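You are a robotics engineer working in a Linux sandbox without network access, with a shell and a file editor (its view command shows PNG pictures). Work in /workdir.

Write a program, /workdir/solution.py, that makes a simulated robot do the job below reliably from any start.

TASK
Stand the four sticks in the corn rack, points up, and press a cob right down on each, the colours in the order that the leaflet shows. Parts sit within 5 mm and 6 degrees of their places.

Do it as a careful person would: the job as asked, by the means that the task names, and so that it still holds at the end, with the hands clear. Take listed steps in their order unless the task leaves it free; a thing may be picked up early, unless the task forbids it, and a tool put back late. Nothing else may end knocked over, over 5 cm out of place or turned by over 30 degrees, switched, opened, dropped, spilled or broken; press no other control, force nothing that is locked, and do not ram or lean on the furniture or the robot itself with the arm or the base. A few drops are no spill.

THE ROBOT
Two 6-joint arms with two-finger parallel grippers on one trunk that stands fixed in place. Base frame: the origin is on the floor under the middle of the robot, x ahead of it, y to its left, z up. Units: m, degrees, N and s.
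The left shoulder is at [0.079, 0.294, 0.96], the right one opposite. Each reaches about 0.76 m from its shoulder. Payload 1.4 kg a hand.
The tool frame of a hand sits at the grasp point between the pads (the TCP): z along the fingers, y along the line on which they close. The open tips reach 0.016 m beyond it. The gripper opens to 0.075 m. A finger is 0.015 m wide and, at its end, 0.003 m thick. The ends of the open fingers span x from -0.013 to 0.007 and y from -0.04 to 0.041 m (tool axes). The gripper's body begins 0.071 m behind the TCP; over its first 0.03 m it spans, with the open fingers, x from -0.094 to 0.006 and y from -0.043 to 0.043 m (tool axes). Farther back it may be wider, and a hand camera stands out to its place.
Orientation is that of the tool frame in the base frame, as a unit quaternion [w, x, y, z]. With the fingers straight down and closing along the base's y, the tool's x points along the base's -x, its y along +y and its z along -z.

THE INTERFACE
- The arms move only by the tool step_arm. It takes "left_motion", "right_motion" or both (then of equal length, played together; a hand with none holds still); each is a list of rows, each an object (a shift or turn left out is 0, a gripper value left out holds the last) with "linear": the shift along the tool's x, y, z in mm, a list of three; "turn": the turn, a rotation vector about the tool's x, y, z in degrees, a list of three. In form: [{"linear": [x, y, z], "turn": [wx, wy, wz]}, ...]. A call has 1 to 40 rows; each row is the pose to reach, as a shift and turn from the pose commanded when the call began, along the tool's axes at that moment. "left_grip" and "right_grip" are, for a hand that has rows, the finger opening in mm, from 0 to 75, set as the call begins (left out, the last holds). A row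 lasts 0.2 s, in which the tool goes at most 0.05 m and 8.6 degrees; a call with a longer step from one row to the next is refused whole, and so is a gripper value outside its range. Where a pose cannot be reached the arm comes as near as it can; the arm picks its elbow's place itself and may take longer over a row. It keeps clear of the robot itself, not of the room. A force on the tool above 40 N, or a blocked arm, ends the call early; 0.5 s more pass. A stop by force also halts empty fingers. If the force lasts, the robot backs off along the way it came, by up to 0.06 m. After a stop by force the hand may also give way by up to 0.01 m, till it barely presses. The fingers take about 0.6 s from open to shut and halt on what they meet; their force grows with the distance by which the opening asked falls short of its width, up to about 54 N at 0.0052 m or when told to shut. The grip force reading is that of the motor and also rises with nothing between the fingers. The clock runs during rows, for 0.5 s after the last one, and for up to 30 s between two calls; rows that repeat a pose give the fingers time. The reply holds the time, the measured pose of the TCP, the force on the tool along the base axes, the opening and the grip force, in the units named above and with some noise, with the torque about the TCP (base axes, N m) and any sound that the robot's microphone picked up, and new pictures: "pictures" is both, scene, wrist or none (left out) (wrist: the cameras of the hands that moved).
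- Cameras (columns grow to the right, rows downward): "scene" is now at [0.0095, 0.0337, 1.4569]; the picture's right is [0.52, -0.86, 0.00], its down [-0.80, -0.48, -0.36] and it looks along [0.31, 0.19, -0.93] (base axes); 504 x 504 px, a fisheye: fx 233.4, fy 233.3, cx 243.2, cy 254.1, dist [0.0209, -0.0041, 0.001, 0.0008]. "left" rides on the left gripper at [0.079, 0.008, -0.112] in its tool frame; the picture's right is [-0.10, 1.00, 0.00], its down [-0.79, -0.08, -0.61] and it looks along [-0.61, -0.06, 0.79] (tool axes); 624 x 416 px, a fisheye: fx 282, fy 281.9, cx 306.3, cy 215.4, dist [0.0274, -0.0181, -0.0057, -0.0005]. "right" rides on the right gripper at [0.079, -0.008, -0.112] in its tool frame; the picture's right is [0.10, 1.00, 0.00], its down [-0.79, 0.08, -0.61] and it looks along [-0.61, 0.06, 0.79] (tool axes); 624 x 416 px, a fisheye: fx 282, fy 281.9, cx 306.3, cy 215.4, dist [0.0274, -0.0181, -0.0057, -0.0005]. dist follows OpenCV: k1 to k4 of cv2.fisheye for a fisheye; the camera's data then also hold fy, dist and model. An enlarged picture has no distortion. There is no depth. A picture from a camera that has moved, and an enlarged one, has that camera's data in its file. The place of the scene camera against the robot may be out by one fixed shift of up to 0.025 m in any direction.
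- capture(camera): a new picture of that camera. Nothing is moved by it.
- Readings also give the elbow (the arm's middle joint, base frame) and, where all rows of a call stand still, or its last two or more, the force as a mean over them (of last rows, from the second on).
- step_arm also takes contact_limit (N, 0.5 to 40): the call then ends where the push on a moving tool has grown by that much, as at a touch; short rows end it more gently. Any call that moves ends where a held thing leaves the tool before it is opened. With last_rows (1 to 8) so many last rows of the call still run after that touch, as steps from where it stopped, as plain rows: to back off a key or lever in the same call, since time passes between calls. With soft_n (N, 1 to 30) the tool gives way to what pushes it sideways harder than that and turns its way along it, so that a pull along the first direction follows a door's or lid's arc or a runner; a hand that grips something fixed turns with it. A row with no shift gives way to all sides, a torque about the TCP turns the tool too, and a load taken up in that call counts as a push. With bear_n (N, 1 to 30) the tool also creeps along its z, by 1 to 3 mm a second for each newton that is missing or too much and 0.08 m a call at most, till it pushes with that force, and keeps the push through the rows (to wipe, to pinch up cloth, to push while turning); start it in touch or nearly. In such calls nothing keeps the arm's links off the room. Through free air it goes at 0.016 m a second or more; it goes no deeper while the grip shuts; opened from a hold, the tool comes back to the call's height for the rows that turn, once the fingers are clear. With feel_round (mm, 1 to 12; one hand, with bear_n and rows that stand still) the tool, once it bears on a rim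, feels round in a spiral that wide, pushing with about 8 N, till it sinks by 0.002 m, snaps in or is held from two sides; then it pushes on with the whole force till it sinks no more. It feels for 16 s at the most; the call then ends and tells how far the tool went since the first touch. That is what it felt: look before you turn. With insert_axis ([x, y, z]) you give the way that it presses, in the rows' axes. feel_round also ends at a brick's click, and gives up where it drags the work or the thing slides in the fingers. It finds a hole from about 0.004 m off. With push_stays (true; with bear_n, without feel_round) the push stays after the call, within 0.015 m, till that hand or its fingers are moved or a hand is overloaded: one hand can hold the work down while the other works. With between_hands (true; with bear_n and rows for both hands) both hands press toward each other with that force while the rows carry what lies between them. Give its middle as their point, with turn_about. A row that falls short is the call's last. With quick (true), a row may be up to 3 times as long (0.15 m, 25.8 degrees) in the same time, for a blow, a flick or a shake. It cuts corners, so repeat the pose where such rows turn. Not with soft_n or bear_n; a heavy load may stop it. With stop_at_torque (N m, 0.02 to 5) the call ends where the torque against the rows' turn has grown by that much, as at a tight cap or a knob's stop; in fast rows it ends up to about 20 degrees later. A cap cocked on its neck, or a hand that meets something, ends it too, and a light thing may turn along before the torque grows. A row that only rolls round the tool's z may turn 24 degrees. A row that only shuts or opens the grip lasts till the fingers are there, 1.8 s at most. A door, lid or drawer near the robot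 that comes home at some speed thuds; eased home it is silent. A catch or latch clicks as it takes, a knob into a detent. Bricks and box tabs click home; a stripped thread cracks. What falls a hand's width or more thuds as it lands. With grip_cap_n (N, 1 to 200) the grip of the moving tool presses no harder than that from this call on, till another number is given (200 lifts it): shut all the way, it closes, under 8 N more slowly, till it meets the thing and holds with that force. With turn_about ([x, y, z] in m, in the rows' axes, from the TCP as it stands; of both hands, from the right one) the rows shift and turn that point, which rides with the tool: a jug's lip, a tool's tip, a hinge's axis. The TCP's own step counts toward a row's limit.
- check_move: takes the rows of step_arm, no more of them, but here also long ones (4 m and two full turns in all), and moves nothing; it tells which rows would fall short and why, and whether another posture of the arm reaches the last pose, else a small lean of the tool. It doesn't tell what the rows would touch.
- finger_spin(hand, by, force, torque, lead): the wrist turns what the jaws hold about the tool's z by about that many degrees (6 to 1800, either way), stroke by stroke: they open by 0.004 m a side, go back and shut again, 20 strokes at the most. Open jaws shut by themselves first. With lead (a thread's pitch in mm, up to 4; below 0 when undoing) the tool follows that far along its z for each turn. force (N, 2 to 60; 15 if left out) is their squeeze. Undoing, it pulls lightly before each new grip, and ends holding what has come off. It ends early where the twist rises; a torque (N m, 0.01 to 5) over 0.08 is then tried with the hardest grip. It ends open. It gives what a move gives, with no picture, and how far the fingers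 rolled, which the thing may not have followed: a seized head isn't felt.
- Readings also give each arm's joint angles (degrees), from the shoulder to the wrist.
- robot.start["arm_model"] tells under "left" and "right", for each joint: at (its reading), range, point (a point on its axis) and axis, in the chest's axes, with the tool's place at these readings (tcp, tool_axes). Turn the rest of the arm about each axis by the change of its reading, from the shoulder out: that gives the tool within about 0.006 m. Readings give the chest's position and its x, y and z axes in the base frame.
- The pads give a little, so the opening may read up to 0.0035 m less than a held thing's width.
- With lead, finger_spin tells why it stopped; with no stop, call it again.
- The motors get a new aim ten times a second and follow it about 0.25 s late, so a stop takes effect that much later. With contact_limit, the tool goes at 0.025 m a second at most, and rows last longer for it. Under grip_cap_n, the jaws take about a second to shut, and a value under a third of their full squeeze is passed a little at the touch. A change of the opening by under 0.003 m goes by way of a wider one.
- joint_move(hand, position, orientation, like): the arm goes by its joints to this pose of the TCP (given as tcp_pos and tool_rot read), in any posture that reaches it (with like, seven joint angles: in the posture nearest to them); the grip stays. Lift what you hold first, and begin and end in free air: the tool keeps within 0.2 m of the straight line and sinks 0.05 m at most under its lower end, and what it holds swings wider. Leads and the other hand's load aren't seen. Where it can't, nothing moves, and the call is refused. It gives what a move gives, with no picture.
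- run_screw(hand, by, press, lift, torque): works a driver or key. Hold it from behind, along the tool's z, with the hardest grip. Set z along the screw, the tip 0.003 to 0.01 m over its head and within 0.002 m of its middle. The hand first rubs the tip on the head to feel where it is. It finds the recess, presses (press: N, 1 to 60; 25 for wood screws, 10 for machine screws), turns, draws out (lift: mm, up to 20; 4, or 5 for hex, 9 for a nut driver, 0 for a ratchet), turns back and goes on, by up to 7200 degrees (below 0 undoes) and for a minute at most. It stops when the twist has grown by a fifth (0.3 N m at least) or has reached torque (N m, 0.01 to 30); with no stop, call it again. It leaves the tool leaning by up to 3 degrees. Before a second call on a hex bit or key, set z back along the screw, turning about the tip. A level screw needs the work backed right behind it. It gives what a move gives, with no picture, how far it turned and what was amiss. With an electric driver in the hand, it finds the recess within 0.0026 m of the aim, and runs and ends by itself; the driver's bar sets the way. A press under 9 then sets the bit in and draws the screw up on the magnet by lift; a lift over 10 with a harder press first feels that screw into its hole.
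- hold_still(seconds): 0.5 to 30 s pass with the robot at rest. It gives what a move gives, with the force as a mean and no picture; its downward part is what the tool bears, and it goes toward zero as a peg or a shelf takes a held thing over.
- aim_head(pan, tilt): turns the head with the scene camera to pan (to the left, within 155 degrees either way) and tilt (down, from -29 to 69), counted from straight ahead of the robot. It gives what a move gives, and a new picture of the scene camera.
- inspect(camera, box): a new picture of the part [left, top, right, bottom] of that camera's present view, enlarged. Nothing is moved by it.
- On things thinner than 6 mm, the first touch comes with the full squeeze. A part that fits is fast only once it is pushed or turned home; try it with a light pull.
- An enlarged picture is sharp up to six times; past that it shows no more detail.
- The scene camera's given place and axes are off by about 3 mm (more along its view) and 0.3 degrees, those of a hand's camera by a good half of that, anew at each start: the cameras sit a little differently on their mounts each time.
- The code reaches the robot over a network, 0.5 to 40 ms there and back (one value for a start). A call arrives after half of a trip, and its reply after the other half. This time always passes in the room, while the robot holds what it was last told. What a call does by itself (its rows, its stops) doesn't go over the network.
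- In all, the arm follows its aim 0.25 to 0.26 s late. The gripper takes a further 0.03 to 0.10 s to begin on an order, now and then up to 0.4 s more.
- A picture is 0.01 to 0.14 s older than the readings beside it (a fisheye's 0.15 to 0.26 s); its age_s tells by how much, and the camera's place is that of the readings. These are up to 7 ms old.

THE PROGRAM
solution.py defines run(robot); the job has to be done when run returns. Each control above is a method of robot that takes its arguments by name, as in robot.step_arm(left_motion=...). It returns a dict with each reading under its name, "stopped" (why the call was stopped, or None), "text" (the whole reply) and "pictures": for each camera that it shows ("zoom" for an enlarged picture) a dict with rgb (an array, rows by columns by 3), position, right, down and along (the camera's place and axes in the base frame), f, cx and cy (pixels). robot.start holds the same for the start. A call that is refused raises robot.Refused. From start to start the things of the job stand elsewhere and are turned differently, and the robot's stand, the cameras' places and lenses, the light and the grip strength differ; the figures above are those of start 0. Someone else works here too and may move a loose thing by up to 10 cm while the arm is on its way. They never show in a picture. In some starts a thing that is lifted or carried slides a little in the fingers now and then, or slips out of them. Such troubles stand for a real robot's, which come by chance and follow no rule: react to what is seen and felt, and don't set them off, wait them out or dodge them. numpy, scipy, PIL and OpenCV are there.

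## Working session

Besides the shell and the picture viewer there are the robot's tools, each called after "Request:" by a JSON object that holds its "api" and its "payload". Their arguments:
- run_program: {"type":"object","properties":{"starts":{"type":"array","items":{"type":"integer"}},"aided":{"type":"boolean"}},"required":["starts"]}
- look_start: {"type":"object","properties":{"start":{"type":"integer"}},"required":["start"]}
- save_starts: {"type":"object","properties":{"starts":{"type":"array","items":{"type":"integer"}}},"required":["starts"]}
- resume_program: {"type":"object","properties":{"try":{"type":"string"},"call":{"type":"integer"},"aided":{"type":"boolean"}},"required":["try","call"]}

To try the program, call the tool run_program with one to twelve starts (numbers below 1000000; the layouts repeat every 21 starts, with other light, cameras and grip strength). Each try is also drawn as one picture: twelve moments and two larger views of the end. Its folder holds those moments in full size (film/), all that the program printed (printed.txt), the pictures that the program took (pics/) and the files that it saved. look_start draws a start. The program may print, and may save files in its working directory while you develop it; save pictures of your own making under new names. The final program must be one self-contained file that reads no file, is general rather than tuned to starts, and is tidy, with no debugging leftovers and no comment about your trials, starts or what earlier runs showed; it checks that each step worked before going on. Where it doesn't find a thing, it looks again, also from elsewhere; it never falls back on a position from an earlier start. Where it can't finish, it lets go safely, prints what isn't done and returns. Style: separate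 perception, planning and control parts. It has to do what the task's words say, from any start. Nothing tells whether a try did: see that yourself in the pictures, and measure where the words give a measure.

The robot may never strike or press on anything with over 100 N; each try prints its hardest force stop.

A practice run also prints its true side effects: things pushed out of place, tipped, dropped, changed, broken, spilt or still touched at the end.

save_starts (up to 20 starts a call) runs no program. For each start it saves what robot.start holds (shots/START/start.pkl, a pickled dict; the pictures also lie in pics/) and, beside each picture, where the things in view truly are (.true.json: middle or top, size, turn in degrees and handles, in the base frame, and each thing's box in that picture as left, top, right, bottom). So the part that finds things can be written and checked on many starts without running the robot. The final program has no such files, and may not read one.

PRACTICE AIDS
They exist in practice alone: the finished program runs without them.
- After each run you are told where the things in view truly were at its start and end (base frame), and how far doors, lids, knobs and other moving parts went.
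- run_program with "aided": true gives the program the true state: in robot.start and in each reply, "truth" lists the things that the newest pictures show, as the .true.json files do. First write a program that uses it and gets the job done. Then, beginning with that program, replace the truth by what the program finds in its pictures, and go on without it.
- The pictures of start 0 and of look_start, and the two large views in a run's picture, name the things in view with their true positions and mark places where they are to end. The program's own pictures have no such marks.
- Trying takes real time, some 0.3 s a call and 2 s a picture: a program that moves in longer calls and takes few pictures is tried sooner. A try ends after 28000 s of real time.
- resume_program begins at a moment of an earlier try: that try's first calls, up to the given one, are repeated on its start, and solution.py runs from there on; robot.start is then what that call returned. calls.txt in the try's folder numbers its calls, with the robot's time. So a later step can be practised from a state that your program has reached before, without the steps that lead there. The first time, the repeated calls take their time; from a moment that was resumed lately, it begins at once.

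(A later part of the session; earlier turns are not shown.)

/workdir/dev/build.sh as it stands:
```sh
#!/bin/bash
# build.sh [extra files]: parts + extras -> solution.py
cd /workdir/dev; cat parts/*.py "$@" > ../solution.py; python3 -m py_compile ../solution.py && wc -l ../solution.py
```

```bash
cd /workdir/dev; cat parts/60_body.py; cat dbg.py
```

```text
# ======================================================================================
# Control: the arms and cameras
# ======================================================================================

FRICTION_LAG = np.array([0.25, 0.95, 0.4, 0.45, 0.35, 0.33]) * DEG     # by which a joint trails its aim
STIFFNESS = np.array([80, 80, 80, 10, 10, 10])      # of the joints, in N m for a radian
RUN_UP = (0, 0.3, 0.55, 0.7, 0.8, 0.87, 0.92, 0.96, 0.99, 1)      # slowing down, row by row
LONGEST_LEAD = 0.04         # of the pose commanded over the tool
MOST_ROWS = 40              # in one call
SHOULDER_JERK = 0.003       # by so much the shoulder's stick and slip scatters the place where the tool stops

# Covariance of a camera's pose, beyond what the calibration knows of.
HAND_VIEW_DOUBT = np.diag(np.repeat([0.003, 0.3 * DEG], 3) ** 2)
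SCENE_VIEW_DOUBT = np.diag(np.repeat([0.0015, 0.05 * DEG], 3) ** 2)


def straining(hand, q, force, point):
    """By how much the joints' aims must lead them for the arm to push with a point of the tool's frame."""
    return force @ slopes(lambda q: apply(forward(hand, q), point), q) / STIFFNESS


def shoulder_swing(hand, pose, point):
    """How a point of the tool's frame moves, for each radian, when only the shoulder lowers the arm."""
    shoulder = link_frames(hand, solve_joints(hand, pose))[0]
    return np.cross(shoulder[:3, 1], apply(pose, point) - shoulder[:3, 3])


def joint_path(hand, start, waypoints):
    """Joint angles, a row's step apart, on the way through these waypoints."""
    path = [start]
    for q in waypoints:
        probe = forward(hand, np.linspace(path[-1], q, 9))
        steps = 8 * difference(probe[:-1], probe[1:])
        count = max(np.linalg.norm(steps[:, :3], axis=1).max() / 0.035,
                    np.linalg.norm(steps[:, 3:], axis=1).max() / (7 * DEG), np.abs(q - path[-1]).max() / (6 * DEG))
        path += list(np.linspace(path[-1], q, int(count) + 2)[1:])
    return path[1:]


class Body:
    """The robot, spoken to in true poses and joint angles."""

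    def __init__(self, robot):
        self.robot, self.reply = robot, robot.start
        self.calibration = Calibration()
        self.aim = {hand: forward(hand, self.read_joints(hand)) for hand in HANDS}     # the poses commanded
        self.way = {hand: np.zeros(6) for hand in HANDS}        # in which each joint went last
        self.load = dict.fromkeys(HANDS)
        self.snaps = 0          # how many have been heard
        self.lenses = dict(robot.start["pictures"])
        self.mounts = {hand: inverse(self.read_pose(hand)) @ camera_pose(self.lenses[hand]) for hand in HANDS}

    def call(self, control, **arguments):
        try:
            reply = getattr(self.robot, control)(**arguments)
        except self.robot.Refused as refusal:
            raise Trouble(f"{control} was refused: {refusal}") from None
        self.snaps += any(line.startswith("heard") and "snap" in line for line in reply["text"].splitlines())
        return reply

    def read_pose(self, hand):
        w, x, y, z = self.reply[f"{hand}_tool_rot"]
        return pose_of(self.reply[f"{hand}_tcp_pos"], Rotation.from_quat([x, y, z, w]).as_matrix())

    def read_joints(self, hand):
        """The joint readings, sharpened by the tool's position, which is read more finely."""
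        q = joints_from_reading(hand, self.reply[f"{hand}_joint angles"])
        moves = slopes(lambda q: forward(hand, q)[:3, 3], q)
        miss = self.reply[f"{hand}_tcp_pos"] - forward(hand, q)[:3, 3]
        return q + moves.T @ np.linalg.solve(moves @ moves.T + 0.06 ** 2 * np.eye(3), miss)

    def joints(self, hand):
        q = self.read_joints(hand)
        return q + self.calibration.joint_errors(hand, q)

    def pose(self, hand):
        return forward(hand, self.joints(hand))

    def opening(self, hand):
        return self.reply[f"{hand}_gripper_width"]

    def balls(self, hand):
        return arm_balls(hand, self.joints(hand), self.opening(hand), self.load[hand])

    def holds(self, hand):
        load = self.load[hand]
        return load is not None and self.opening(hand) > load.part.shape.radius

    def held(self, hand):
        """The part in a hand, with its pose brought up to date."""
        load = self.load[hand]
        load.part.pose = self.pose(hand) @ load.seat
        return load.part

    def carrying(self, hand, q):
        """The lead of the aims that bears a hand's load."""
        load = self.load[hand]
        if load is None:
            return np.zeros(6)
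        return straining(hand, q, load.part.shape.weight * Z, apply(load.seat, 0.45 * load.part.shape.length * Z))

    def as_read(self, hand, q):
        return q - self.calibration.joint_errors(hand, q - self.calibration.joint_errors(hand, q))

    def motion(self, hand, aims):
        steps = difference(self.aim[hand], np.array(aims))
        return {f"{hand}_motion": [{"linear": (step[:3] * 1000).tolist(), "turn": (step[3:] / DEG).tolist()}
                                   for step in steps]}

    def rehearse(self, hand, aims):
        """How many of these aims the robot would reach, and why it would go no farther."""
        verdict = self.call("check_move", **self.motion(hand, aims))["text"]
        short = re.search(r"fall short.*?\(row (\d+): ([^;)]*)", verdict)
        return (int(short[1]) - 1, short[2]) if short else (len(aims), None)

    def resync(self, hand):
        self.aim[hand], self.way[hand] = forward(hand, self.read_joints(hand)), np.zeros(6)

    def play(self, hand, aims):
        """Send the tool through these poses; returns why it stopped early, if it did.

        A row that falls short would end its call unannounced, so such rows are left out.
        """
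        poses = [self.aim[hand]]
        for aim in aims:
            poses += list(spaced(poses[-1], aim, 0.045, 8 * DEG))
        for first in range(1, len(poses), MOST_ROWS):
            count, hindrance = self.rehearse(hand, poses[first:first + MOST_ROWS])
            if count:
                self.reply = self.call("step_arm", **self.motion(hand, poses[first:first + count]))
                self.aim[hand] = poses[first + count - 1]
                if self.reply["stopped"]:
                    self.resync(hand)
                    return self.reply["stopped"]
            if hindrance:
                return hindrance
        return None

    def lead(self, hand, q):
        """By how much the joints' aims lead them, for their friction and for the load."""
        return self.way[hand] * FRICTION_LAG + self.carrying(hand, q)

    def leading(self, hand, path):
        """Aims that make the joints pass these true angles."""
        aims, last = [], self.read_joints(hand)
        for q in self.as_read(hand, np.array(path)):
            self.way[hand] = np.where(np.abs(q - last) > 0.02 * DEG, np.sign(q - last), self.way[hand])
            aims.append(forward(hand, q + self.lead(hand, q)))
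            last = q
        return aims

    def can_follow(self, hand, waypoints):
        """Whether the robot's own care for its limits and its other arm lets it follow these waypoints."""
        path = np.array(joint_path(hand, self.joints(hand), waypoints))
        sample = path[::-(len(path) // MOST_ROWS + 1)][::-1]
        return self.rehearse(hand, forward(hand, self.as_read(hand, sample)))[1] is None

    def follow(self, hand, waypoints):
        """Move the joints evenly from one waypoint to the next."""
        leg = np.abs(waypoints[-1] - ([self.joints(hand)] + waypoints)[-2])
        stopped = self.play(hand, self.leading(hand, joint_path(hand, self.joints(hand), waypoints) + waypoints[-1:]))
        if stopped:
            return stopped
        if np.linalg.norm(difference(self.read_pose(hand), self.aim[hand])[:3]) > LONGEST_LEAD:
            self.resync(hand)
            return "it fell short"
        if leg[:3].min() > 3 * DEG:
            # The pose commanded is never told, but after a long move it shows in the readings.
            q = self.read_joints(hand)
            self.aim[hand] = between(self.aim[hand], forward(hand, q + self.lead(hand, q)), [0.4])[0]
        return None

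    def glide(self, hand, pose, stride=0.02):
        """Move the tool along a straight line."""
        return self.play(hand, self.leading(hand, solve_joints(hand, spaced(self.pose(hand), pose, stride, 5 * DEG))))

    def approach(self, hand, pose, direction, tolerance, point=np.zeros(3), rounds=3):
        """Bring a point of the tool's frame exactly to where it is at a pose, ready to go on in a direction.

        Each round backs the joints off and brings them in from the same side, so their friction stays the same.
        """
        q = self.as_read(hand, solve_joints(hand, pose))
        onward = solve_joints(hand, shifted(pose, 0.01 * direction)) - solve_joints(hand, pose)
        way = np.where(onward + 0.1 * DEG * self.way[hand] < 0, -1.0, 1.0)
        run_up = inverse(forward(hand, q)) @ forward(hand, q - way * (2 * FRICTION_LAG + 0.2 * DEG))
        centre, swung = pose_of(point), unit(shoulder_swing(hand, pose, point)) @ pose[:3, :3]
        for _ in range(rounds):
            miss, twist = np.split(difference(self.pose(hand) @ centre, pose @ centre), 2)
            sag = swung * (swung @ miss)
            excess = np.linalg.norm([miss - sag, sag, twist], axis=1) / [tolerance, SHOULDER_JERK, 0.8 * DEG]
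            if not np.array_equal(way, self.way[hand]) or np.linalg.norm(miss) > 0.02:
                self.way[hand] = way
                aim = forward(hand, q + self.lead(hand, q))
            elif excess.max() > 1:
                gains = np.clip(np.linalg.norm([miss - sag, sag, twist], axis=1) / [0.0012, 0.005, DEG], 0.5, 1)
                step = np.r_[gains[0] * (miss - sag) + gains[1] * sag, gains[2] * twist]
                aim = self.aim[hand] @ centre @ nudge(step) @ inverse(centre)
            else:
                break
            if np.linalg.norm(difference(forward(hand, q), aim)[:3]) > LONGEST_LEAD:
                break
            start = shifted(aim @ run_up, -0.004 * direction)
            if self.play(hand, [*spaced(self.aim[hand], start, 0.02, 5 * DEG), *between(start, aim, RUN_UP)]):
                break

    def feed(self, hand, shift, stride=0.004):
        """Shift the aim, keeping its lead."""
        aims = list(spaced(self.aim[hand], shifted(self.aim[hand], shift), stride, DEG))
        self.play(hand, aims + aims[-1:])

    def dip(self, hand, point, depth):
        """Lower a point of the tool's frame by the shoulder alone, so that no other joint can take it off its way."""
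        shoulder = link_frames(hand, self.read_joints(hand))[0]
        angle = -depth / shoulder_swing(hand, self.pose(hand), point)[2]
        swings = pose_of(np.zeros(3), turn(1, np.linspace(0, angle, int(depth / 0.0015) + 2)[1:]))
        self.play(hand, shoulder @ swings @ inverse(shoulder) @ self.aim[hand])

    def lean(self, hand, lead):
        """The aim that leads the joints, as they stand, by these angles."""
        q = self.read_joints(hand)
        return forward(hand, q + lead)

    def push(self, hand, force, point):
        """Push with a point of the tool's frame for a moment, and ease off again."""
        aim = self.lean(hand, straining(hand, self.read_joints(hand), force, point))
        self.play(hand, list(spaced(self.aim[hand], aim, 0.01, 3 * DEG)) + [aim] * 2)
        self.relax(hand)

    def relax(self, hand):
        self.play(hand, spaced(self.aim[hand], self.lean(hand, 0.0), 0.02, 5 * DEG))
        self.way[hand] = np.zeros(6)

    def set_load(self, hand, load):
        """Note what a hand holds now, and let its aim make up for the change of weight."""
        q = self.read_joints(hand)
        before = self.carrying(hand, q)
        self.load[hand] = load
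        change = self.carrying(hand, q) - before
        if change.any():
            self.play(hand, [self.aim[hand] @ inverse(forward(hand, q)) @ forward(hand, q + change)])

    def grip(self, hand, opening):
        if abs(self.opening(hand) - opening) > 0.002:
            self.reply = self.call("step_arm", **self.motion(hand, [self.aim[hand]]), **{f"{hand}_grip": 1000 * opening})
            if self.reply["stopped"]:
                self.resync(hand)

    def turn_head(self, pan, tilt):
        self.reply = self.call("aim_head", pan=pan / DEG, tilt=tilt / DEG)
        self.lenses["scene"] = self.reply["pictures"]["scene"]

    def place(self, view):
        view.pose = self.calibration.camera(view)
        view.doubt = self.calibration.doubt_against_rack(view)
        view.doubt += SCENE_VIEW_DOUBT if view.camera == "scene" else HAND_VIEW_DOUBT
        return view

    def look(self, camera, points, margin=0.2):
        """An enlarged view that shows these points with some margin, as far as the camera sees them."""
        lens = self.lenses[camera]
        if camera == "scene":
            joints, read = None, camera_pose(lens)
        else:
            self.reply = self.call("hold_still", seconds=0.5)
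            joints, read = self.read_joints(camera), self.read_pose(camera) @ self.mounts[camera]
        pixels = fisheye_pixels(lens, apply(inverse(self.calibration.camera(Eye(camera, joints, read))), points))
        size = np.array(lens["rgb"].shape[1::-1])
        half = np.clip(np.ptp(pixels, axis=0).max() * (0.5 + margin), size[0] / 12, size[1] / 2 - 1)
        middle = np.clip((pixels.min(0) + pixels.max(0)) / 2, half, size - half - 1)
        box = [int(v) for v in np.r_[middle - half, middle + half]]
        return self.place(View(camera, self.call("inspect", camera=camera, box=box)["pictures"]["zoom"], joints))




# ---------------------------------------------------------------- development only
import pickle, time, traceback
from PIL import Image
np.set_printoptions(precision=1,suppress=True,linewidth=220)
LOG=open('log.txt','w'); NFIT=[0]; CALLS=[0]; T0=time.time(); JOB=[None]
def log(*a): print('%d %.0fs'%(CALLS[0],JOB[0].body.reply['time_s'] if JOB[0] else 0),*a,file=LOG,flush=True)
_print=print
def print(*a,**k):
    if 'file' not in k: log('PRINT',*a)
    _print(*a,**k)
class Spy:
    def __init__(s,r): s.r=r; s.start=r.start; s.Refused=r.Refused; s.truth=[]
    def __getattr__(s,n):
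        def f(**k):
            o=getattr(s.r,n)(**k); CALLS[0]+=1
            if n=='inspect': s.truth=o.get('truth',[])
            if n=='check_move' and ('short' in o['text'] or CALLS[0]<4): log('  CHECK:',re.sub(r'(, \d+)+','..',o['text'])[:200])
            if o.get('stopped'): log('  STOPPED:',o['stopped'])
            if 'sound' in o['text'].lower() or 'heard' in o['text'].lower(): log('  SOUND:',[l for l in o['text'].split('\n') if 'sound' in l.lower() or 'heard' in l.lower()])
            return o
        return f
def draw_pts(im,px,col,r=1):
    for p in px:
        if np.all(np.abs(p)<3000): cv2.circle(im,tuple(int(round(a*8)) for a in p),int(r*8),col,1,cv2.LINE_AA,3)
def show_fit(fit,view):
    im=view.raw.astype(np.uint8).copy(); label=view.camera
    for G in fit.guesses:
        c0=inverse(G.part.pose)@view.pose; draw_pts(im,view.project(outline(view,G.part.shape,c0,60)[0],c0),(0,128,255),0.7)
        c=fit.camera(view,G); draw_pts(im,view.project(outline(view,G.part.shape,c,120)[0],c),(255,0,255),0.7)
        S=fit.silhouettes[view,G]
        if S.marks is not None: draw_pts(im,S.marks.pixels,(0,255,0),0.5)
        label+=' %.2f'%S.agreement(c)
    if view in fit.anchors: draw_pts(im,fit.anchors[view].pixels[:1],(255,255,0),3)
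    cv2.putText(im,label,(5,25),0,0.8,(0,255,255),2); return cv2.resize(im,(520,520*im.shape[0]//im.shape[1]))[:520]
_Fit=Fit.__init__
def _fit(self,views,guesses,hidden,anchors=None):
    _Fit(self,views,guesses,hidden,anchors)
    if all(v.camera=='scene' for v in views) and (abs(guesses[0].part.axis[2])<0.5 or self.agreement()>0.85): return
    NFIT[0]+=1; ims=[show_fit(self,v) for v in views]; h=min(i.shape[0] for i in ims)
    Image.fromarray(np.concatenate([i[:h] for i in ims],1)).save('fit%03d.jpg'%NFIT[0],quality=85)
    mv=lambda o:self.roots[o]@self.state[self.slots[o]]*([1000]*3+[57]*3)
    log('    fit%03d'%NFIT[0],''.join(v.camera[0]+'*'*(v in self.anchors) for v in views),'m%.2f'%self.merit(),*['%s %s %s'%(G.part,' '.join('%.2f/%d'%(self.silhouettes[v,G].agreement(self.camera(v,G)),self.silhouettes[v,G].exposure) for v in views),mv(G)[:5]) for G in guesses],
        'views',*[mv(v)[:3] for v in views if len(views)>1])
    if KEEP: pickle.dump((views,guesses,anchors,{h:(JOB[0].body.joints(h),JOB[0].body.opening(h)) for h in HANDS},JOB[0].site.room()),open('fit%03d.pkl'%NFIT[0],'wb'))
Fit.__init__=_fit
def short(a):
    if isinstance(a,(str,int,Part)): return str(a)
    return '.'
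def traced(cls,name,after=None):
    f=getattr(cls,name)
    def g(self,*a,**k):
        if not after: log(name,*map(short,a))
        r=f(self,*a,**k)
        if after: log('  '+name,*map(short,a),'->',after(self,r,*a))
        return r
    setattr(cls,name,g)
def near_truth(job,part):
    T=[t for t in job.body.robot.truth if part.shape.name in t['name'] and 'corn' in t['name']]
    if not T: return ''
    t=min(T,key=lambda t:np.linalg.norm(t['centre']-part.middle)); return 'truth %s tilt %s'%(t['centre'],t['tilt'])
for n in ('pick','pass_over','set_in','recover','lay_down','press_again','take_hold','draw_rack'): traced(Job,n)
traced(Job,'reach',lambda s,r,h,t:'%s F %s'%((t[:3,3]-s.body.pose(h)[:3,3])*1000,np.array(s.body.reply[h+'_force'])))
traced(Site,'look_again',lambda s,r,p,h:'%.1f at %s rise %.0f'%(r*1000,p.middle*1000,np.arcsin(p.axis[2])/DEG))
_tow=plan_tow
def plan_tow(*a):
    r=_tow(*a); log('  plan_tow',r and (r[0],r[1]*1000),stretches(a[1])*1000); return r
for n in ('look_closer','find_rack','search_table'): traced(Site,n)
traced(Job,'press',lambda s,r,h:r)
traced(Site,'take_stock',lambda s,r,u:'rack %s %.1f '%(s.rack[:2,3]*1000,s.calibration.values[45]/DEG)+' '.join('%s%d %s'%(k[0].name,k[1],v*1000) for k,v in r.items()))
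_learn=Calibration.learn
def learn(self,sight):
    r=_learn(self,sight); LEARNT.append('%s%s%.0f'%(sight.view.camera[0],'+' if r else '-',self.cost)); return r
Calibration.learn=learn; LEARNT=[]
traced(Job,'close_on',lambda s,r,h,p:'%.4f'%s.body.opening(h))
def _aim(s,r,h,*a):
    p=s.body.held(h); w=shoulder_swing(h,s.body.pose(h),s.body.load[h].seat[:3,3]); o=p.at(0)-r.mouth; o[:2]-=(o[2]+0.0005)*w[:2]/w[2]
    return 'offset %s tilt %.1f doubt %.2f grip %s %s'%(o*1000,angle_between(p.axis,r.up)/DEG,r.doubt*1000,inverse(s.body.load[h].seat)[:3,3]*1000,near_truth(s,p))
traced(Job,'take_aim',_aim); traced(Job,'enter',lambda s,r,*a:r)
def _dip(s,r,h,*a): return (s.held(h).at(0)-AIM[0].mouth)*1000
AIM=[None]; _enter=Job.enter
def enter(self,hand,aim): AIM[0]=aim; r=_enter(self,hand,aim); AIM[0]=None; return r
Job.enter=enter; traced(Body,'dip',_dip)
_play=Body.play; INAP=[0,0]
def play(self,hand,aims,**k):
    r=_play(self,hand,aims,**k)
    if np.ndim(INAP[0]): MISS.append((apply(INAP[0],INAP[1])-apply(self.pose(hand),INAP[1]))*1000)
    return r
Body.play=play; _approach=Body.approach; MISS=[]
def approach(self,hand,pose,*a,**k):
    INAP[0]=pose; INAP[1]=a[2] if len(a)>2 else np.zeros(3); MISS.clear(); r=_approach(self,hand,pose,*a,**k); INAP[0]=0; log('  approach',hand,*MISS); return r
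Body.approach=approach
_feed=Body.feed
def feed(self,hand,shift,**k):
    g=self.pose(hand)[:3,3]+shift; _feed(self,hand,shift,**k)
    if self.load[hand]: log('  feed',hand,shift*1000,'short',(g-self.pose(hand)[:3,3])*1000,'F',np.array(self.reply[hand+'_force']),_dip(self,0,hand) if AIM[0] else '')
Body.feed=feed
_follow=Body.follow
def follow(self,hand,way,*a,**k):
    r=_follow(self,hand,way,*a,**k); q=self.read_joints(hand)
    if VERBOSE: log('   follow',hand,len(way),'miss',(forward(hand,way[-1])[:3,3]-self.pose(hand)[:3,3])*1000,'aim-est',(self.aim[hand][:3,3]-forward(hand,q+self.lead(hand,q))[:3,3])*1000,'q',q/DEG)
    return r
Body.follow=follow; VERBOSE=False
traced(Body,'push',lambda s,r,h,*a:s.pose(h)[:3,3]*1000)
traced(Site,'survey',lambda s,r:'rack %s yaw %.1f order %s sides %s sights %s\n   %s'%(s.rack[:3,3]*1000,s.calibration.values[45]/DEG,s.order,s.sides,' '.join(LEARNT),[(str(p),(p.middle*1000).astype(int).tolist(),int(np.arctan2(p.axis[1],p.axis[0])/DEG),round(float(p.merit),2)) for p in s.lying]))
traced(Site,'find',lambda s,r,c:[(p.middle*1000).astype(int).tolist() for p in r])
_supply=Job.supply
def supply(self,shape,number):
    log('supply',shape.name,number,'real %.0fs'%(time.time()-T0))
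    robot=self.body.robot; self.body.robot=None; sights=self.site.calibration.sights; self.site.calibration.sights=[]
    pickle.dump((self,CALLS[0]),open('state_%s%d_%d.pkl'%(shape.name,number,CALLS[0]),'wb')); self.body.robot=robot; self.site.calibration.sights=sights
    _supply(self,shape,number)
Job.supply=supply
import copyreg, sys, types
_m=sys.modules['sol']=types.ModuleType('sol')
def _shape(n): return STICK if n=='stick' else COB
copyreg.pickle(Shape,lambda s:(_shape,(s.name,)))
for _c in [c for c in globals().values() if isinstance(c,type) and c.__module__==__name__]+[_shape]: _c.__module__='sol'; setattr(_m,_c.__name__,_c)
KEEP=True; RESUME=None
_init=Job.__init__
def init(self,robot):
    if RESUME:
        job,CALLS[0]=pickle.load(open(RESUME,'rb')); self.__dict__.update(job.__dict__); self.body.robot=robot; self.site.calibration.settle(); self.body.reply={**self.body.reply,**{k:v for k,v in robot.start.items() if k.startswith(('left','right','time'))}}
        Site.survey=lambda s:None
        for o,k,v in ((self,'pressed',set()),(self,'attempts',Counter()),(self,'origin',None),(self,'tow',None),(self,'rack_home',None),(self.site,'missed',[]),(self.body,'snaps',0)):
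            if not hasattr(o,k): setattr(o,k,v)
    else: _init(self,robot)
    JOB[0]=self
Job.__init__=init
_run=run
def run(robot):
    try: _run(Spy(robot))
    except Exception: log(traceback.format_exc()); raise
    log('end, real %.0fs'%(time.time()-T0))
```

```bash
cd /workdir/dev; cat parts/70_scout.py
```

```text
# ======================================================================================
# Control: looking round and moving about
# ======================================================================================

TABLE_AREA = np.array([[0.35, 0.45, TABLE_HEIGHT_GUESS], [0.9, -0.4, TABLE_HEIGHT_GUESS]])
RACK_SPACE = np.r_[RACK_CORNERS, RACK_HOLES + (COB.seat + COB.length) * Z]
SEARCH_SPOTS = np.array([(x, y, TABLE_HEIGHT_GUESS) for x in (0.42, 0.7) for y in (0.3, 0.0, -0.3)])
SEARCH_RADIUS = 0.215
LYING_HEIGHT = {STICK: 0.015, COB: 0.024}       # of the axis over the table, roughly
HEAD_TURNS = np.array([[0, 48], [15, 42], [-15, 54]]) * DEG
SURVEY_LOOKS = 7


def square(middle, radius):
    return middle + radius * heading(np.arange(4) * np.pi / 2)


class Site:
    """What is known of the table, and the robot's ways of finding it out and of getting about."""

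    def __init__(self, body):
        self.body, self.calibration = body, body.calibration
        self.sides = (-0.42, 0.6)
        self.leaflet, self.order = None, None
        self.lying = []
        self.missed = []        # the points at which a hand did not find what seemed to lie there
        self.placed = {}        # the parts that stand in the rack, by shape and number of the hole

    @property
    def rack(self):
        return self.calibration.rack()

    def hole(self, number):
        return apply(self.rack, RACK_HOLES[number])

    def wanted(self, shape, number):
        """The part that belongs at a hole, as it should stand."""
        colour = "wood" if shape is STICK else self.order[number]
        return Part(shape, part_pose(self.hole(number) + shape.seat * Z, Z), colour)

    def empty_holes(self):
        return [number for number in HOLE_NUMBERS if (STICK, number) not in self.placed]

    def room(self, hand=None, without=(), headroom=0.0):
        """The room as it is for one arm, or with no arm in it."""
        boxes = [(self.rack @ pose_of(RACK_HEIGHT / 2 * Z), np.r_[RACK_HALF, RACK_HEIGHT / 2])]
        if self.leaflet is not None:
            boxes.append((self.leaflet @ pose_of([0, LEAFLET_SIZE[1] / 2, -0.1]), np.r_[LEAFLET_SIZE / 2, 0.1] + 0.008))
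        parts = [part for part in self.lying + list(self.placed.values()) if part not in without]
        return Room(self.rack[2, 3] + headroom, self.sides, boxes, parts, hand and self.body.balls(OTHER[hand]))

    def hidden(self, view, part, points):
        """Which points of a part the arms or other things hide from a view."""
        itself = [other for other in self.room().parts if np.linalg.norm(other.middle - part.middle) < 0.03]
        hidden = self.room(without=itself).hides(view.eye, points)
        for hand in HANDS:
            arm = arm_balls(hand, self.body.joints(hand), self.body.opening(hand))
            hidden |= hidden_by_balls(view.eye, points, *arm)
        return hidden

    # ---- moving about

    def check_move(self, hand, stopped):
        if self.body.load[hand] and not self.body.holds(hand):
            part, self.body.load[hand] = self.body.load[hand].part, None
            self.body.relax(hand)
            raise Trouble(f"the {part} has slipped out of the {hand} hand")
        if stopped:
            raise Trouble(f"the {hand} arm was stopped ({stopped})")

    def go_to_any(self, hand, postures, headroom=0.0):
        """Take an arm to the first of these postures that has a free path; returns whether one has."""
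        body, room = self.body, self.room(hand, headroom=headroom)
        for q in postures:
            if np.abs(body.joints(hand) - q).max() < 1.5 * DEG:
                return True
            for berth in (0.0, 0.03, 0.07):
                wary = replace(room, other_arm=(room.other_arm[0], room.other_arm[1] + berth))
                path = plan_path(wary, hand, body.joints(hand), q, body.opening(hand), body.load[hand])
                if path is None:
                    break
                if body.can_follow(hand, path):
                    self.check_move(hand, body.follow(hand, path))
                    return True
        return False

    def go(self, hand, q, headroom=0.0):
        if not self.go_to_any(hand, [q], headroom):
            raise Trouble(f"no free path for the {hand} arm")

    def glide(self, hand, pose, stride=0.02):
        self.check_move(hand, self.body.glide(hand, pose, stride))

    def draw_back(self, hand):
        """Take a hand a little way out of a tight spot; most of that way will do."""
        body = self.body
        goal = plan_retreat(self.room(hand), hand, body.pose(hand), body.opening(hand), body.load[hand])
        stopped = body.glide(hand, goal)
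        self.check_move(hand, np.linalg.norm(difference(body.pose(hand), goal)[:3]) > 0.035 and stopped)

    def park(self, *hands, headroom=0.0):
        """Take arms out of the way; one that is hemmed in goes last."""
        hands = sorted(hands, key=lambda hand: np.abs(self.body.joints(hand) - PARK[hand]).sum())
        for hand in [hand for hand in hands if not self.go_to_any(hand, [PARK[hand]], headroom)]:
            if not self.go_to_any(hand, [PARK[hand]]):
                self.draw_back(hand)
                self.go(hand, PARK[hand])

    # ---- the first survey

    def survey(self):
        """Find the rack, the leaflet and the parts, and calibrate the robot on the rack."""
        self.park(*HANDS, headroom=0.1)
        for pan, tilt in HEAD_TURNS:
            self.body.turn_head(pan, tilt)
            overview = self.body.look("scene", TABLE_AREA, margin=0.0)
            if self.find_rack(overview) and self.find_leaflet(overview):
                break
        else:
            raise Trouble("the rack or the leaflet is not in sight")
        beside = self.body.look("scene", square(np.array([self.rack[0, 3], -0.5, self.rack[2, 3]]), 0.22))
        self.sides = (right_edge(beside, self.rack[:3, 3]) + 0.02, self.sides[1])
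        for hand in HANDS:
            self.calibrate(hand)
        if label_side([sight for sight, _ in self.calibration.sights]) < 0:
            self.calibration.turn_rack_round()
        self.calibration.settle()
        self.find_leaflet(self.body.place(overview))
        self.search_table()

    def find_rack(self, overview):
        rough = spot_rack(overview, self.rack[2, 3])
        if rough is None:
            return False
        if rough[:3, 0] @ self.rack[:3, 0] < 0:
            rough = rough @ spun(np.pi)
        trial = copy.deepcopy(self.calibration)
        trial.restart_rack(rough)
        view = self.body.look("scene", apply(rough, RACK_CORNERS))
        sight = sight_rack(view, rough, trial.doubt_against_rack(view), self.empty_holes())
        if sight is None or not trial.learn(sight):
            return False
        self.calibration = self.body.calibration = trial
        self.placed = {place: self.wanted(*place) for place in self.placed}
        return True

    def find_leaflet(self, overview):
        leaflet = find_leaflet(overview, self.rack)
        if leaflet is None:
            return False
        self.leaflet = leaflet
        last_picture = np.array([[0.25, 0, 0], [0.5, 0.45, 0]]) * np.r_[LEAFLET_SIZE, 0]
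        for corners, margin in ((last_picture, 0.2), (LEAFLET_CORNERS, 0.05)):
            self.order = self.order or read_order(self.body.look("scene", apply(leaflet, corners), margin), leaflet)
        return self.order is not None

    def tour(self, hand, count):
        """Take a hand's camera to one place after another from which it sees the rack."""
        self.body.grip(hand, WIDE_OPEN)
        for q in survey_postures(self.room(hand, headroom=0.03), hand, self.rack, count):
            if self.go_to_any(hand, [q], headroom=0.05):
                yield
        self.park(hand, headroom=0.05)

    def calibrate(self, hand):
        learned = 0
        for count in (SURVEY_LOOKS, 2 * SURVEY_LOOKS):
            for _ in self.tour(hand, count):
                view = self.body.look(hand, apply(self.rack, RACK_CORNERS), margin=0.3)
                sight = sight_rack(view, self.rack, view.doubt)
                learned += sight is not None and self.calibration.learn(sight)
            if learned >= 4:
                return
        raise Trouble(f"the {hand} camera cannot make out the rack")

    # ---- the rack and what stands in it

    def look_at_rack(self, camera):
        """A view of the rack and all that it may hold, with the marks of the rack's edges if they are found."""
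        view = self.body.look(camera, apply(self.rack, RACK_SPACE), margin=0.05)
        sight = sight_rack(view, self.rack, view.doubt, self.empty_holes())
        return view, sight and replace(sight.marks, points=apply(self.rack, sight.marks.points))

    def fit_standing(self, part, looks):
        """The fit of a part that should stand in the rack, or None if it is not seen there."""
        fit = Fit([view for view, _ in looks], [Guess(part, standing_doubt(part.shape))], self.hidden,
                  {view: marks for view, marks in looks if marks})
        return fit if max(fit.agreement(view.camera) for view in fit.views) > 0.6 else None

    def check_rack(self):
        if rack_strays(self.body.look("scene", apply(self.rack, RACK_SPACE), margin=0.05), self.rack, self.leaflet):
            raise Trouble("the rack has been moved")

    def follow_rack(self):
        """A look at the rack with the scene camera, after finding it anew if it has moved."""
        view, marks = self.look_at_rack("scene")
        if marks and np.percentile(np.abs(marks.misses(view, view.pose)), 85) < 2.0:
            return view, marks
        for pan, tilt in HEAD_TURNS:
            self.body.turn_head(pan, tilt)
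            if self.find_rack(self.body.look("scene", TABLE_AREA, margin=0.0)):
                return self.look_at_rack("scene")
        raise Trouble("the rack is not in sight")

    def take_stock(self, unsure):
        """Check what stands in the rack, and look for a part at the unsure place too.

        Returns, for each place, how far the part that stands there is seen to be off it.
        """
        look, offsets = self.follow_rack(), {}
        places = [place for place in self.placed if place[0] is COB or (COB, place[1]) not in self.placed]
        for place in places + [unsure] * (unsure is not None and unsure not in self.placed):
            part = self.wanted(*place)
            fit = self.fit_standing(part, [look])
            if fit is None and place in self.placed:
                fit = self.look_closer(part)
            self.placed.pop(place, None)
            if fit is not None:
                self.placed[place], offsets[place] = part, replace(part, pose=fit.pose()).middle - part.middle
        return offsets

    def look_closer(self, part):
        """Fit a standing part from the hands' cameras; None if they don't see it either."""
        for hand in HANDS:
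            if self.body.load[hand] is None:
                for _ in self.tour(hand, 3):
                    if fit := self.fit_standing(part, [self.look_at_rack(hand)]):
                        self.park(hand)
                        return fit
        return None

    # ---- lying parts

    def parts_in(self, view, colour, around, radius):
        """The lying parts of a colour that a view shows near a point."""
        height = self.rack[2, 3] + LYING_HEIGHT[shape_of(colour)]
        parts = []
        for spotted in spot_parts(view, colour, np.r_[around[:2], height], radius):
            line = np.linspace(view.eye, spotted.middle, 300)
            if any(distance_to_part(line, part).min() < 0.004 for part in self.placed.values()):
                continue
            on_top = view.on_level(view.project(spotted.middle), self.hole(0)[2] + spotted.shape.radius)
            if np.all(np.abs(apply(inverse(self.rack), on_top)[:2]) < RACK_HALF):
                spotted.pose = shifted(spotted.pose, on_top - spotted.middle)
            parts.append(confirm_part([view], spotted, self.hidden))
        return [part for part in parts if part]

    def search_near(self, around, camera="scene"):
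        """Bring up to date which parts lie near a point."""
        around = np.r_[around[:2], self.rack[2, 3] + 0.02]
        view = self.body.look(camera, square(around, SEARCH_RADIUS + 0.04), margin=0.0)
        away = [part.colour for part in self.placed.values() if part.shape is COB]
        away += [load.part.colour for load in self.body.load.values() if load and load.part.shape is COB]
        for colour in ["wood"] * bool(self.empty_holes()) + [colour for colour in COB_COLOURS if colour not in away]:
            found = self.parts_in(view, colour, around, SEARCH_RADIUS)
            reach = SEARCH_RADIUS - 0.03 if camera == "scene" else 0.0
            self.lying = found + [part for part in self.lying if part.colour != colour or (
                np.linalg.norm(part.middle - around) > reach
                and all(np.linalg.norm(part.middle - new.middle) > 0.02 for new in found))]

    def search_table(self):
        self.lying = []
        for spot in SEARCH_SPOTS:
            self.search_near(spot)

    def searches(self):
        """Look over the table again and again, from ever other places."""
        for pan, tilt in HEAD_TURNS[::-1]:
            self.body.turn_head(pan, tilt)
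            self.search_table()
            yield
        for hand in HANDS:
            self.body.grip(hand, WIDE_OPEN)
            for spot in SEARCH_SPOTS[SIGN[hand] * SEARCH_SPOTS[:, 1] >= 0]:
                if self.go_to_any(hand, overhead_postures(self.room(hand), hand, spot), headroom=0.04):
                    self.search_near(spot, hand)
                    yield
            self.park(hand)

    def look_again(self, part, hand):
        """Fit a lying part anew from close by; returns how far its ends are from where they seemed to be."""
        views = [self.body.look(camera, part.ends, margin=0.3) for camera in (hand, "scene")]
        seen = confirm_part(views, part, self.hidden, thorough=True)
        if seen is None:
            self.missed.append(part.middle)
            raise Trouble(f"the {part} is not where it was")
        error, part.pose = np.linalg.norm(seen.ends - part.ends, axis=1).max(), seen.pose
        self.lying = [other for other in self.lying
                      if other is part or distance_to_part(other.middle, part) > 0.004]
        return error

    def misses(self, part):
        return sum(np.linalg.norm(point - part.middle) < 0.015 for point in self.missed)

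    def known(self, colour):
        """The lying parts of a colour: those on the rack first, then from left to right, the doubtful ones last."""
        best = sorted((part for part in self.lying if part.colour == colour),
                      key=lambda part: self.misses(part) // 2 - part.merit)
        best = best[:len(self.empty_holes()) if colour == "wood" else 1]
        return sorted(best, key=lambda part: (self.misses(part), part.merit < 0.75 * best[0].merit,
                                              part.middle[2] < self.hole(0)[2], -part.middle[1]))

    def find(self, colour):
        """The lying parts of a colour, freshly seen."""
        def any_likely():
            return any(self.misses(part) < 2 for part in self.known(colour))

        if self.known(colour):
            self.search_near(self.known(colour)[0].middle)
        if not any_likely():
            any(any_likely() for _ in self.searches())
        self.park(*HANDS)
        if not self.known(colour):
            raise Trouble(f"no {name_of(colour)} is in sight")
        return self.known(colour)
```

```bash
cd /workdir/dev; ./build.sh dbg.py; du -sh /workdir/runs/* | sort -h | tail -15; cat st.py
```

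```text
2737 ../solution.py
233M	/workdir/runs/030_start7
296M	/workdir/runs/020_start7
296M	/workdir/runs/032_start107
793M	/workdir/runs/023_start7
1.1G	/workdir/runs/032_start106
1.1G	/workdir/runs/032_start116
1.3G	/workdir/runs/032_start105
1.3G	/workdir/runs/032_start113
1.4G	/workdir/runs/032_start115
1.8G	/workdir/runs/032_start111
2.4G	/workdir/runs/032_start117
2.5G	/workdir/runs/032_start114
2.6G	/workdir/runs/032_start109
2.9G	/workdir/runs/032_start108
3.1G	/workdir/runs/017_start7
import re,glob,sys,numpy as np
lean=[]
for f in sorted(glob.glob('/workdir/runs/%s*/log.txt'%sys.argv[1])):
    seq='';shape=None
    for l in open(f):
        m=re.search(r'supply (\w+) (\d)',l)
        if m: shape=m[1]; seq+=' %s%s:'%(shape[0],m[2])
        if 'take_aim' in l: seq+='.'
        if ' enter ' in l: seq+='+' if 'True' in l else 'x'
        if 'pass_over' in l: seq+='>'
        m=re.search(r"\['l', 'r'.*?\] stick agree (\S+) (\S+).*? moved \[(.*?)\] \w+ cob",l) or re.search(r"\['r', 'l'.*?\] stick agree (\S+) (\S+).*? moved \[(.*?)\] \w+ cob",l)
        if m and float(m[1])>.8 and float(m[2])>.8: lean.append([float(x) for x in re.findall(r'-?[\d.]+',m[3])])
    print(f.split('/')[-2][4:],seq[:260])
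lean=np.array(lean); np.set_printoptions(precision=2,suppress=True)
if len(lean): print(len(lean),lean.std(0),np.percentile(np.hypot(lean[:,3],lean[:,4]),[50,75,90,99]))
```

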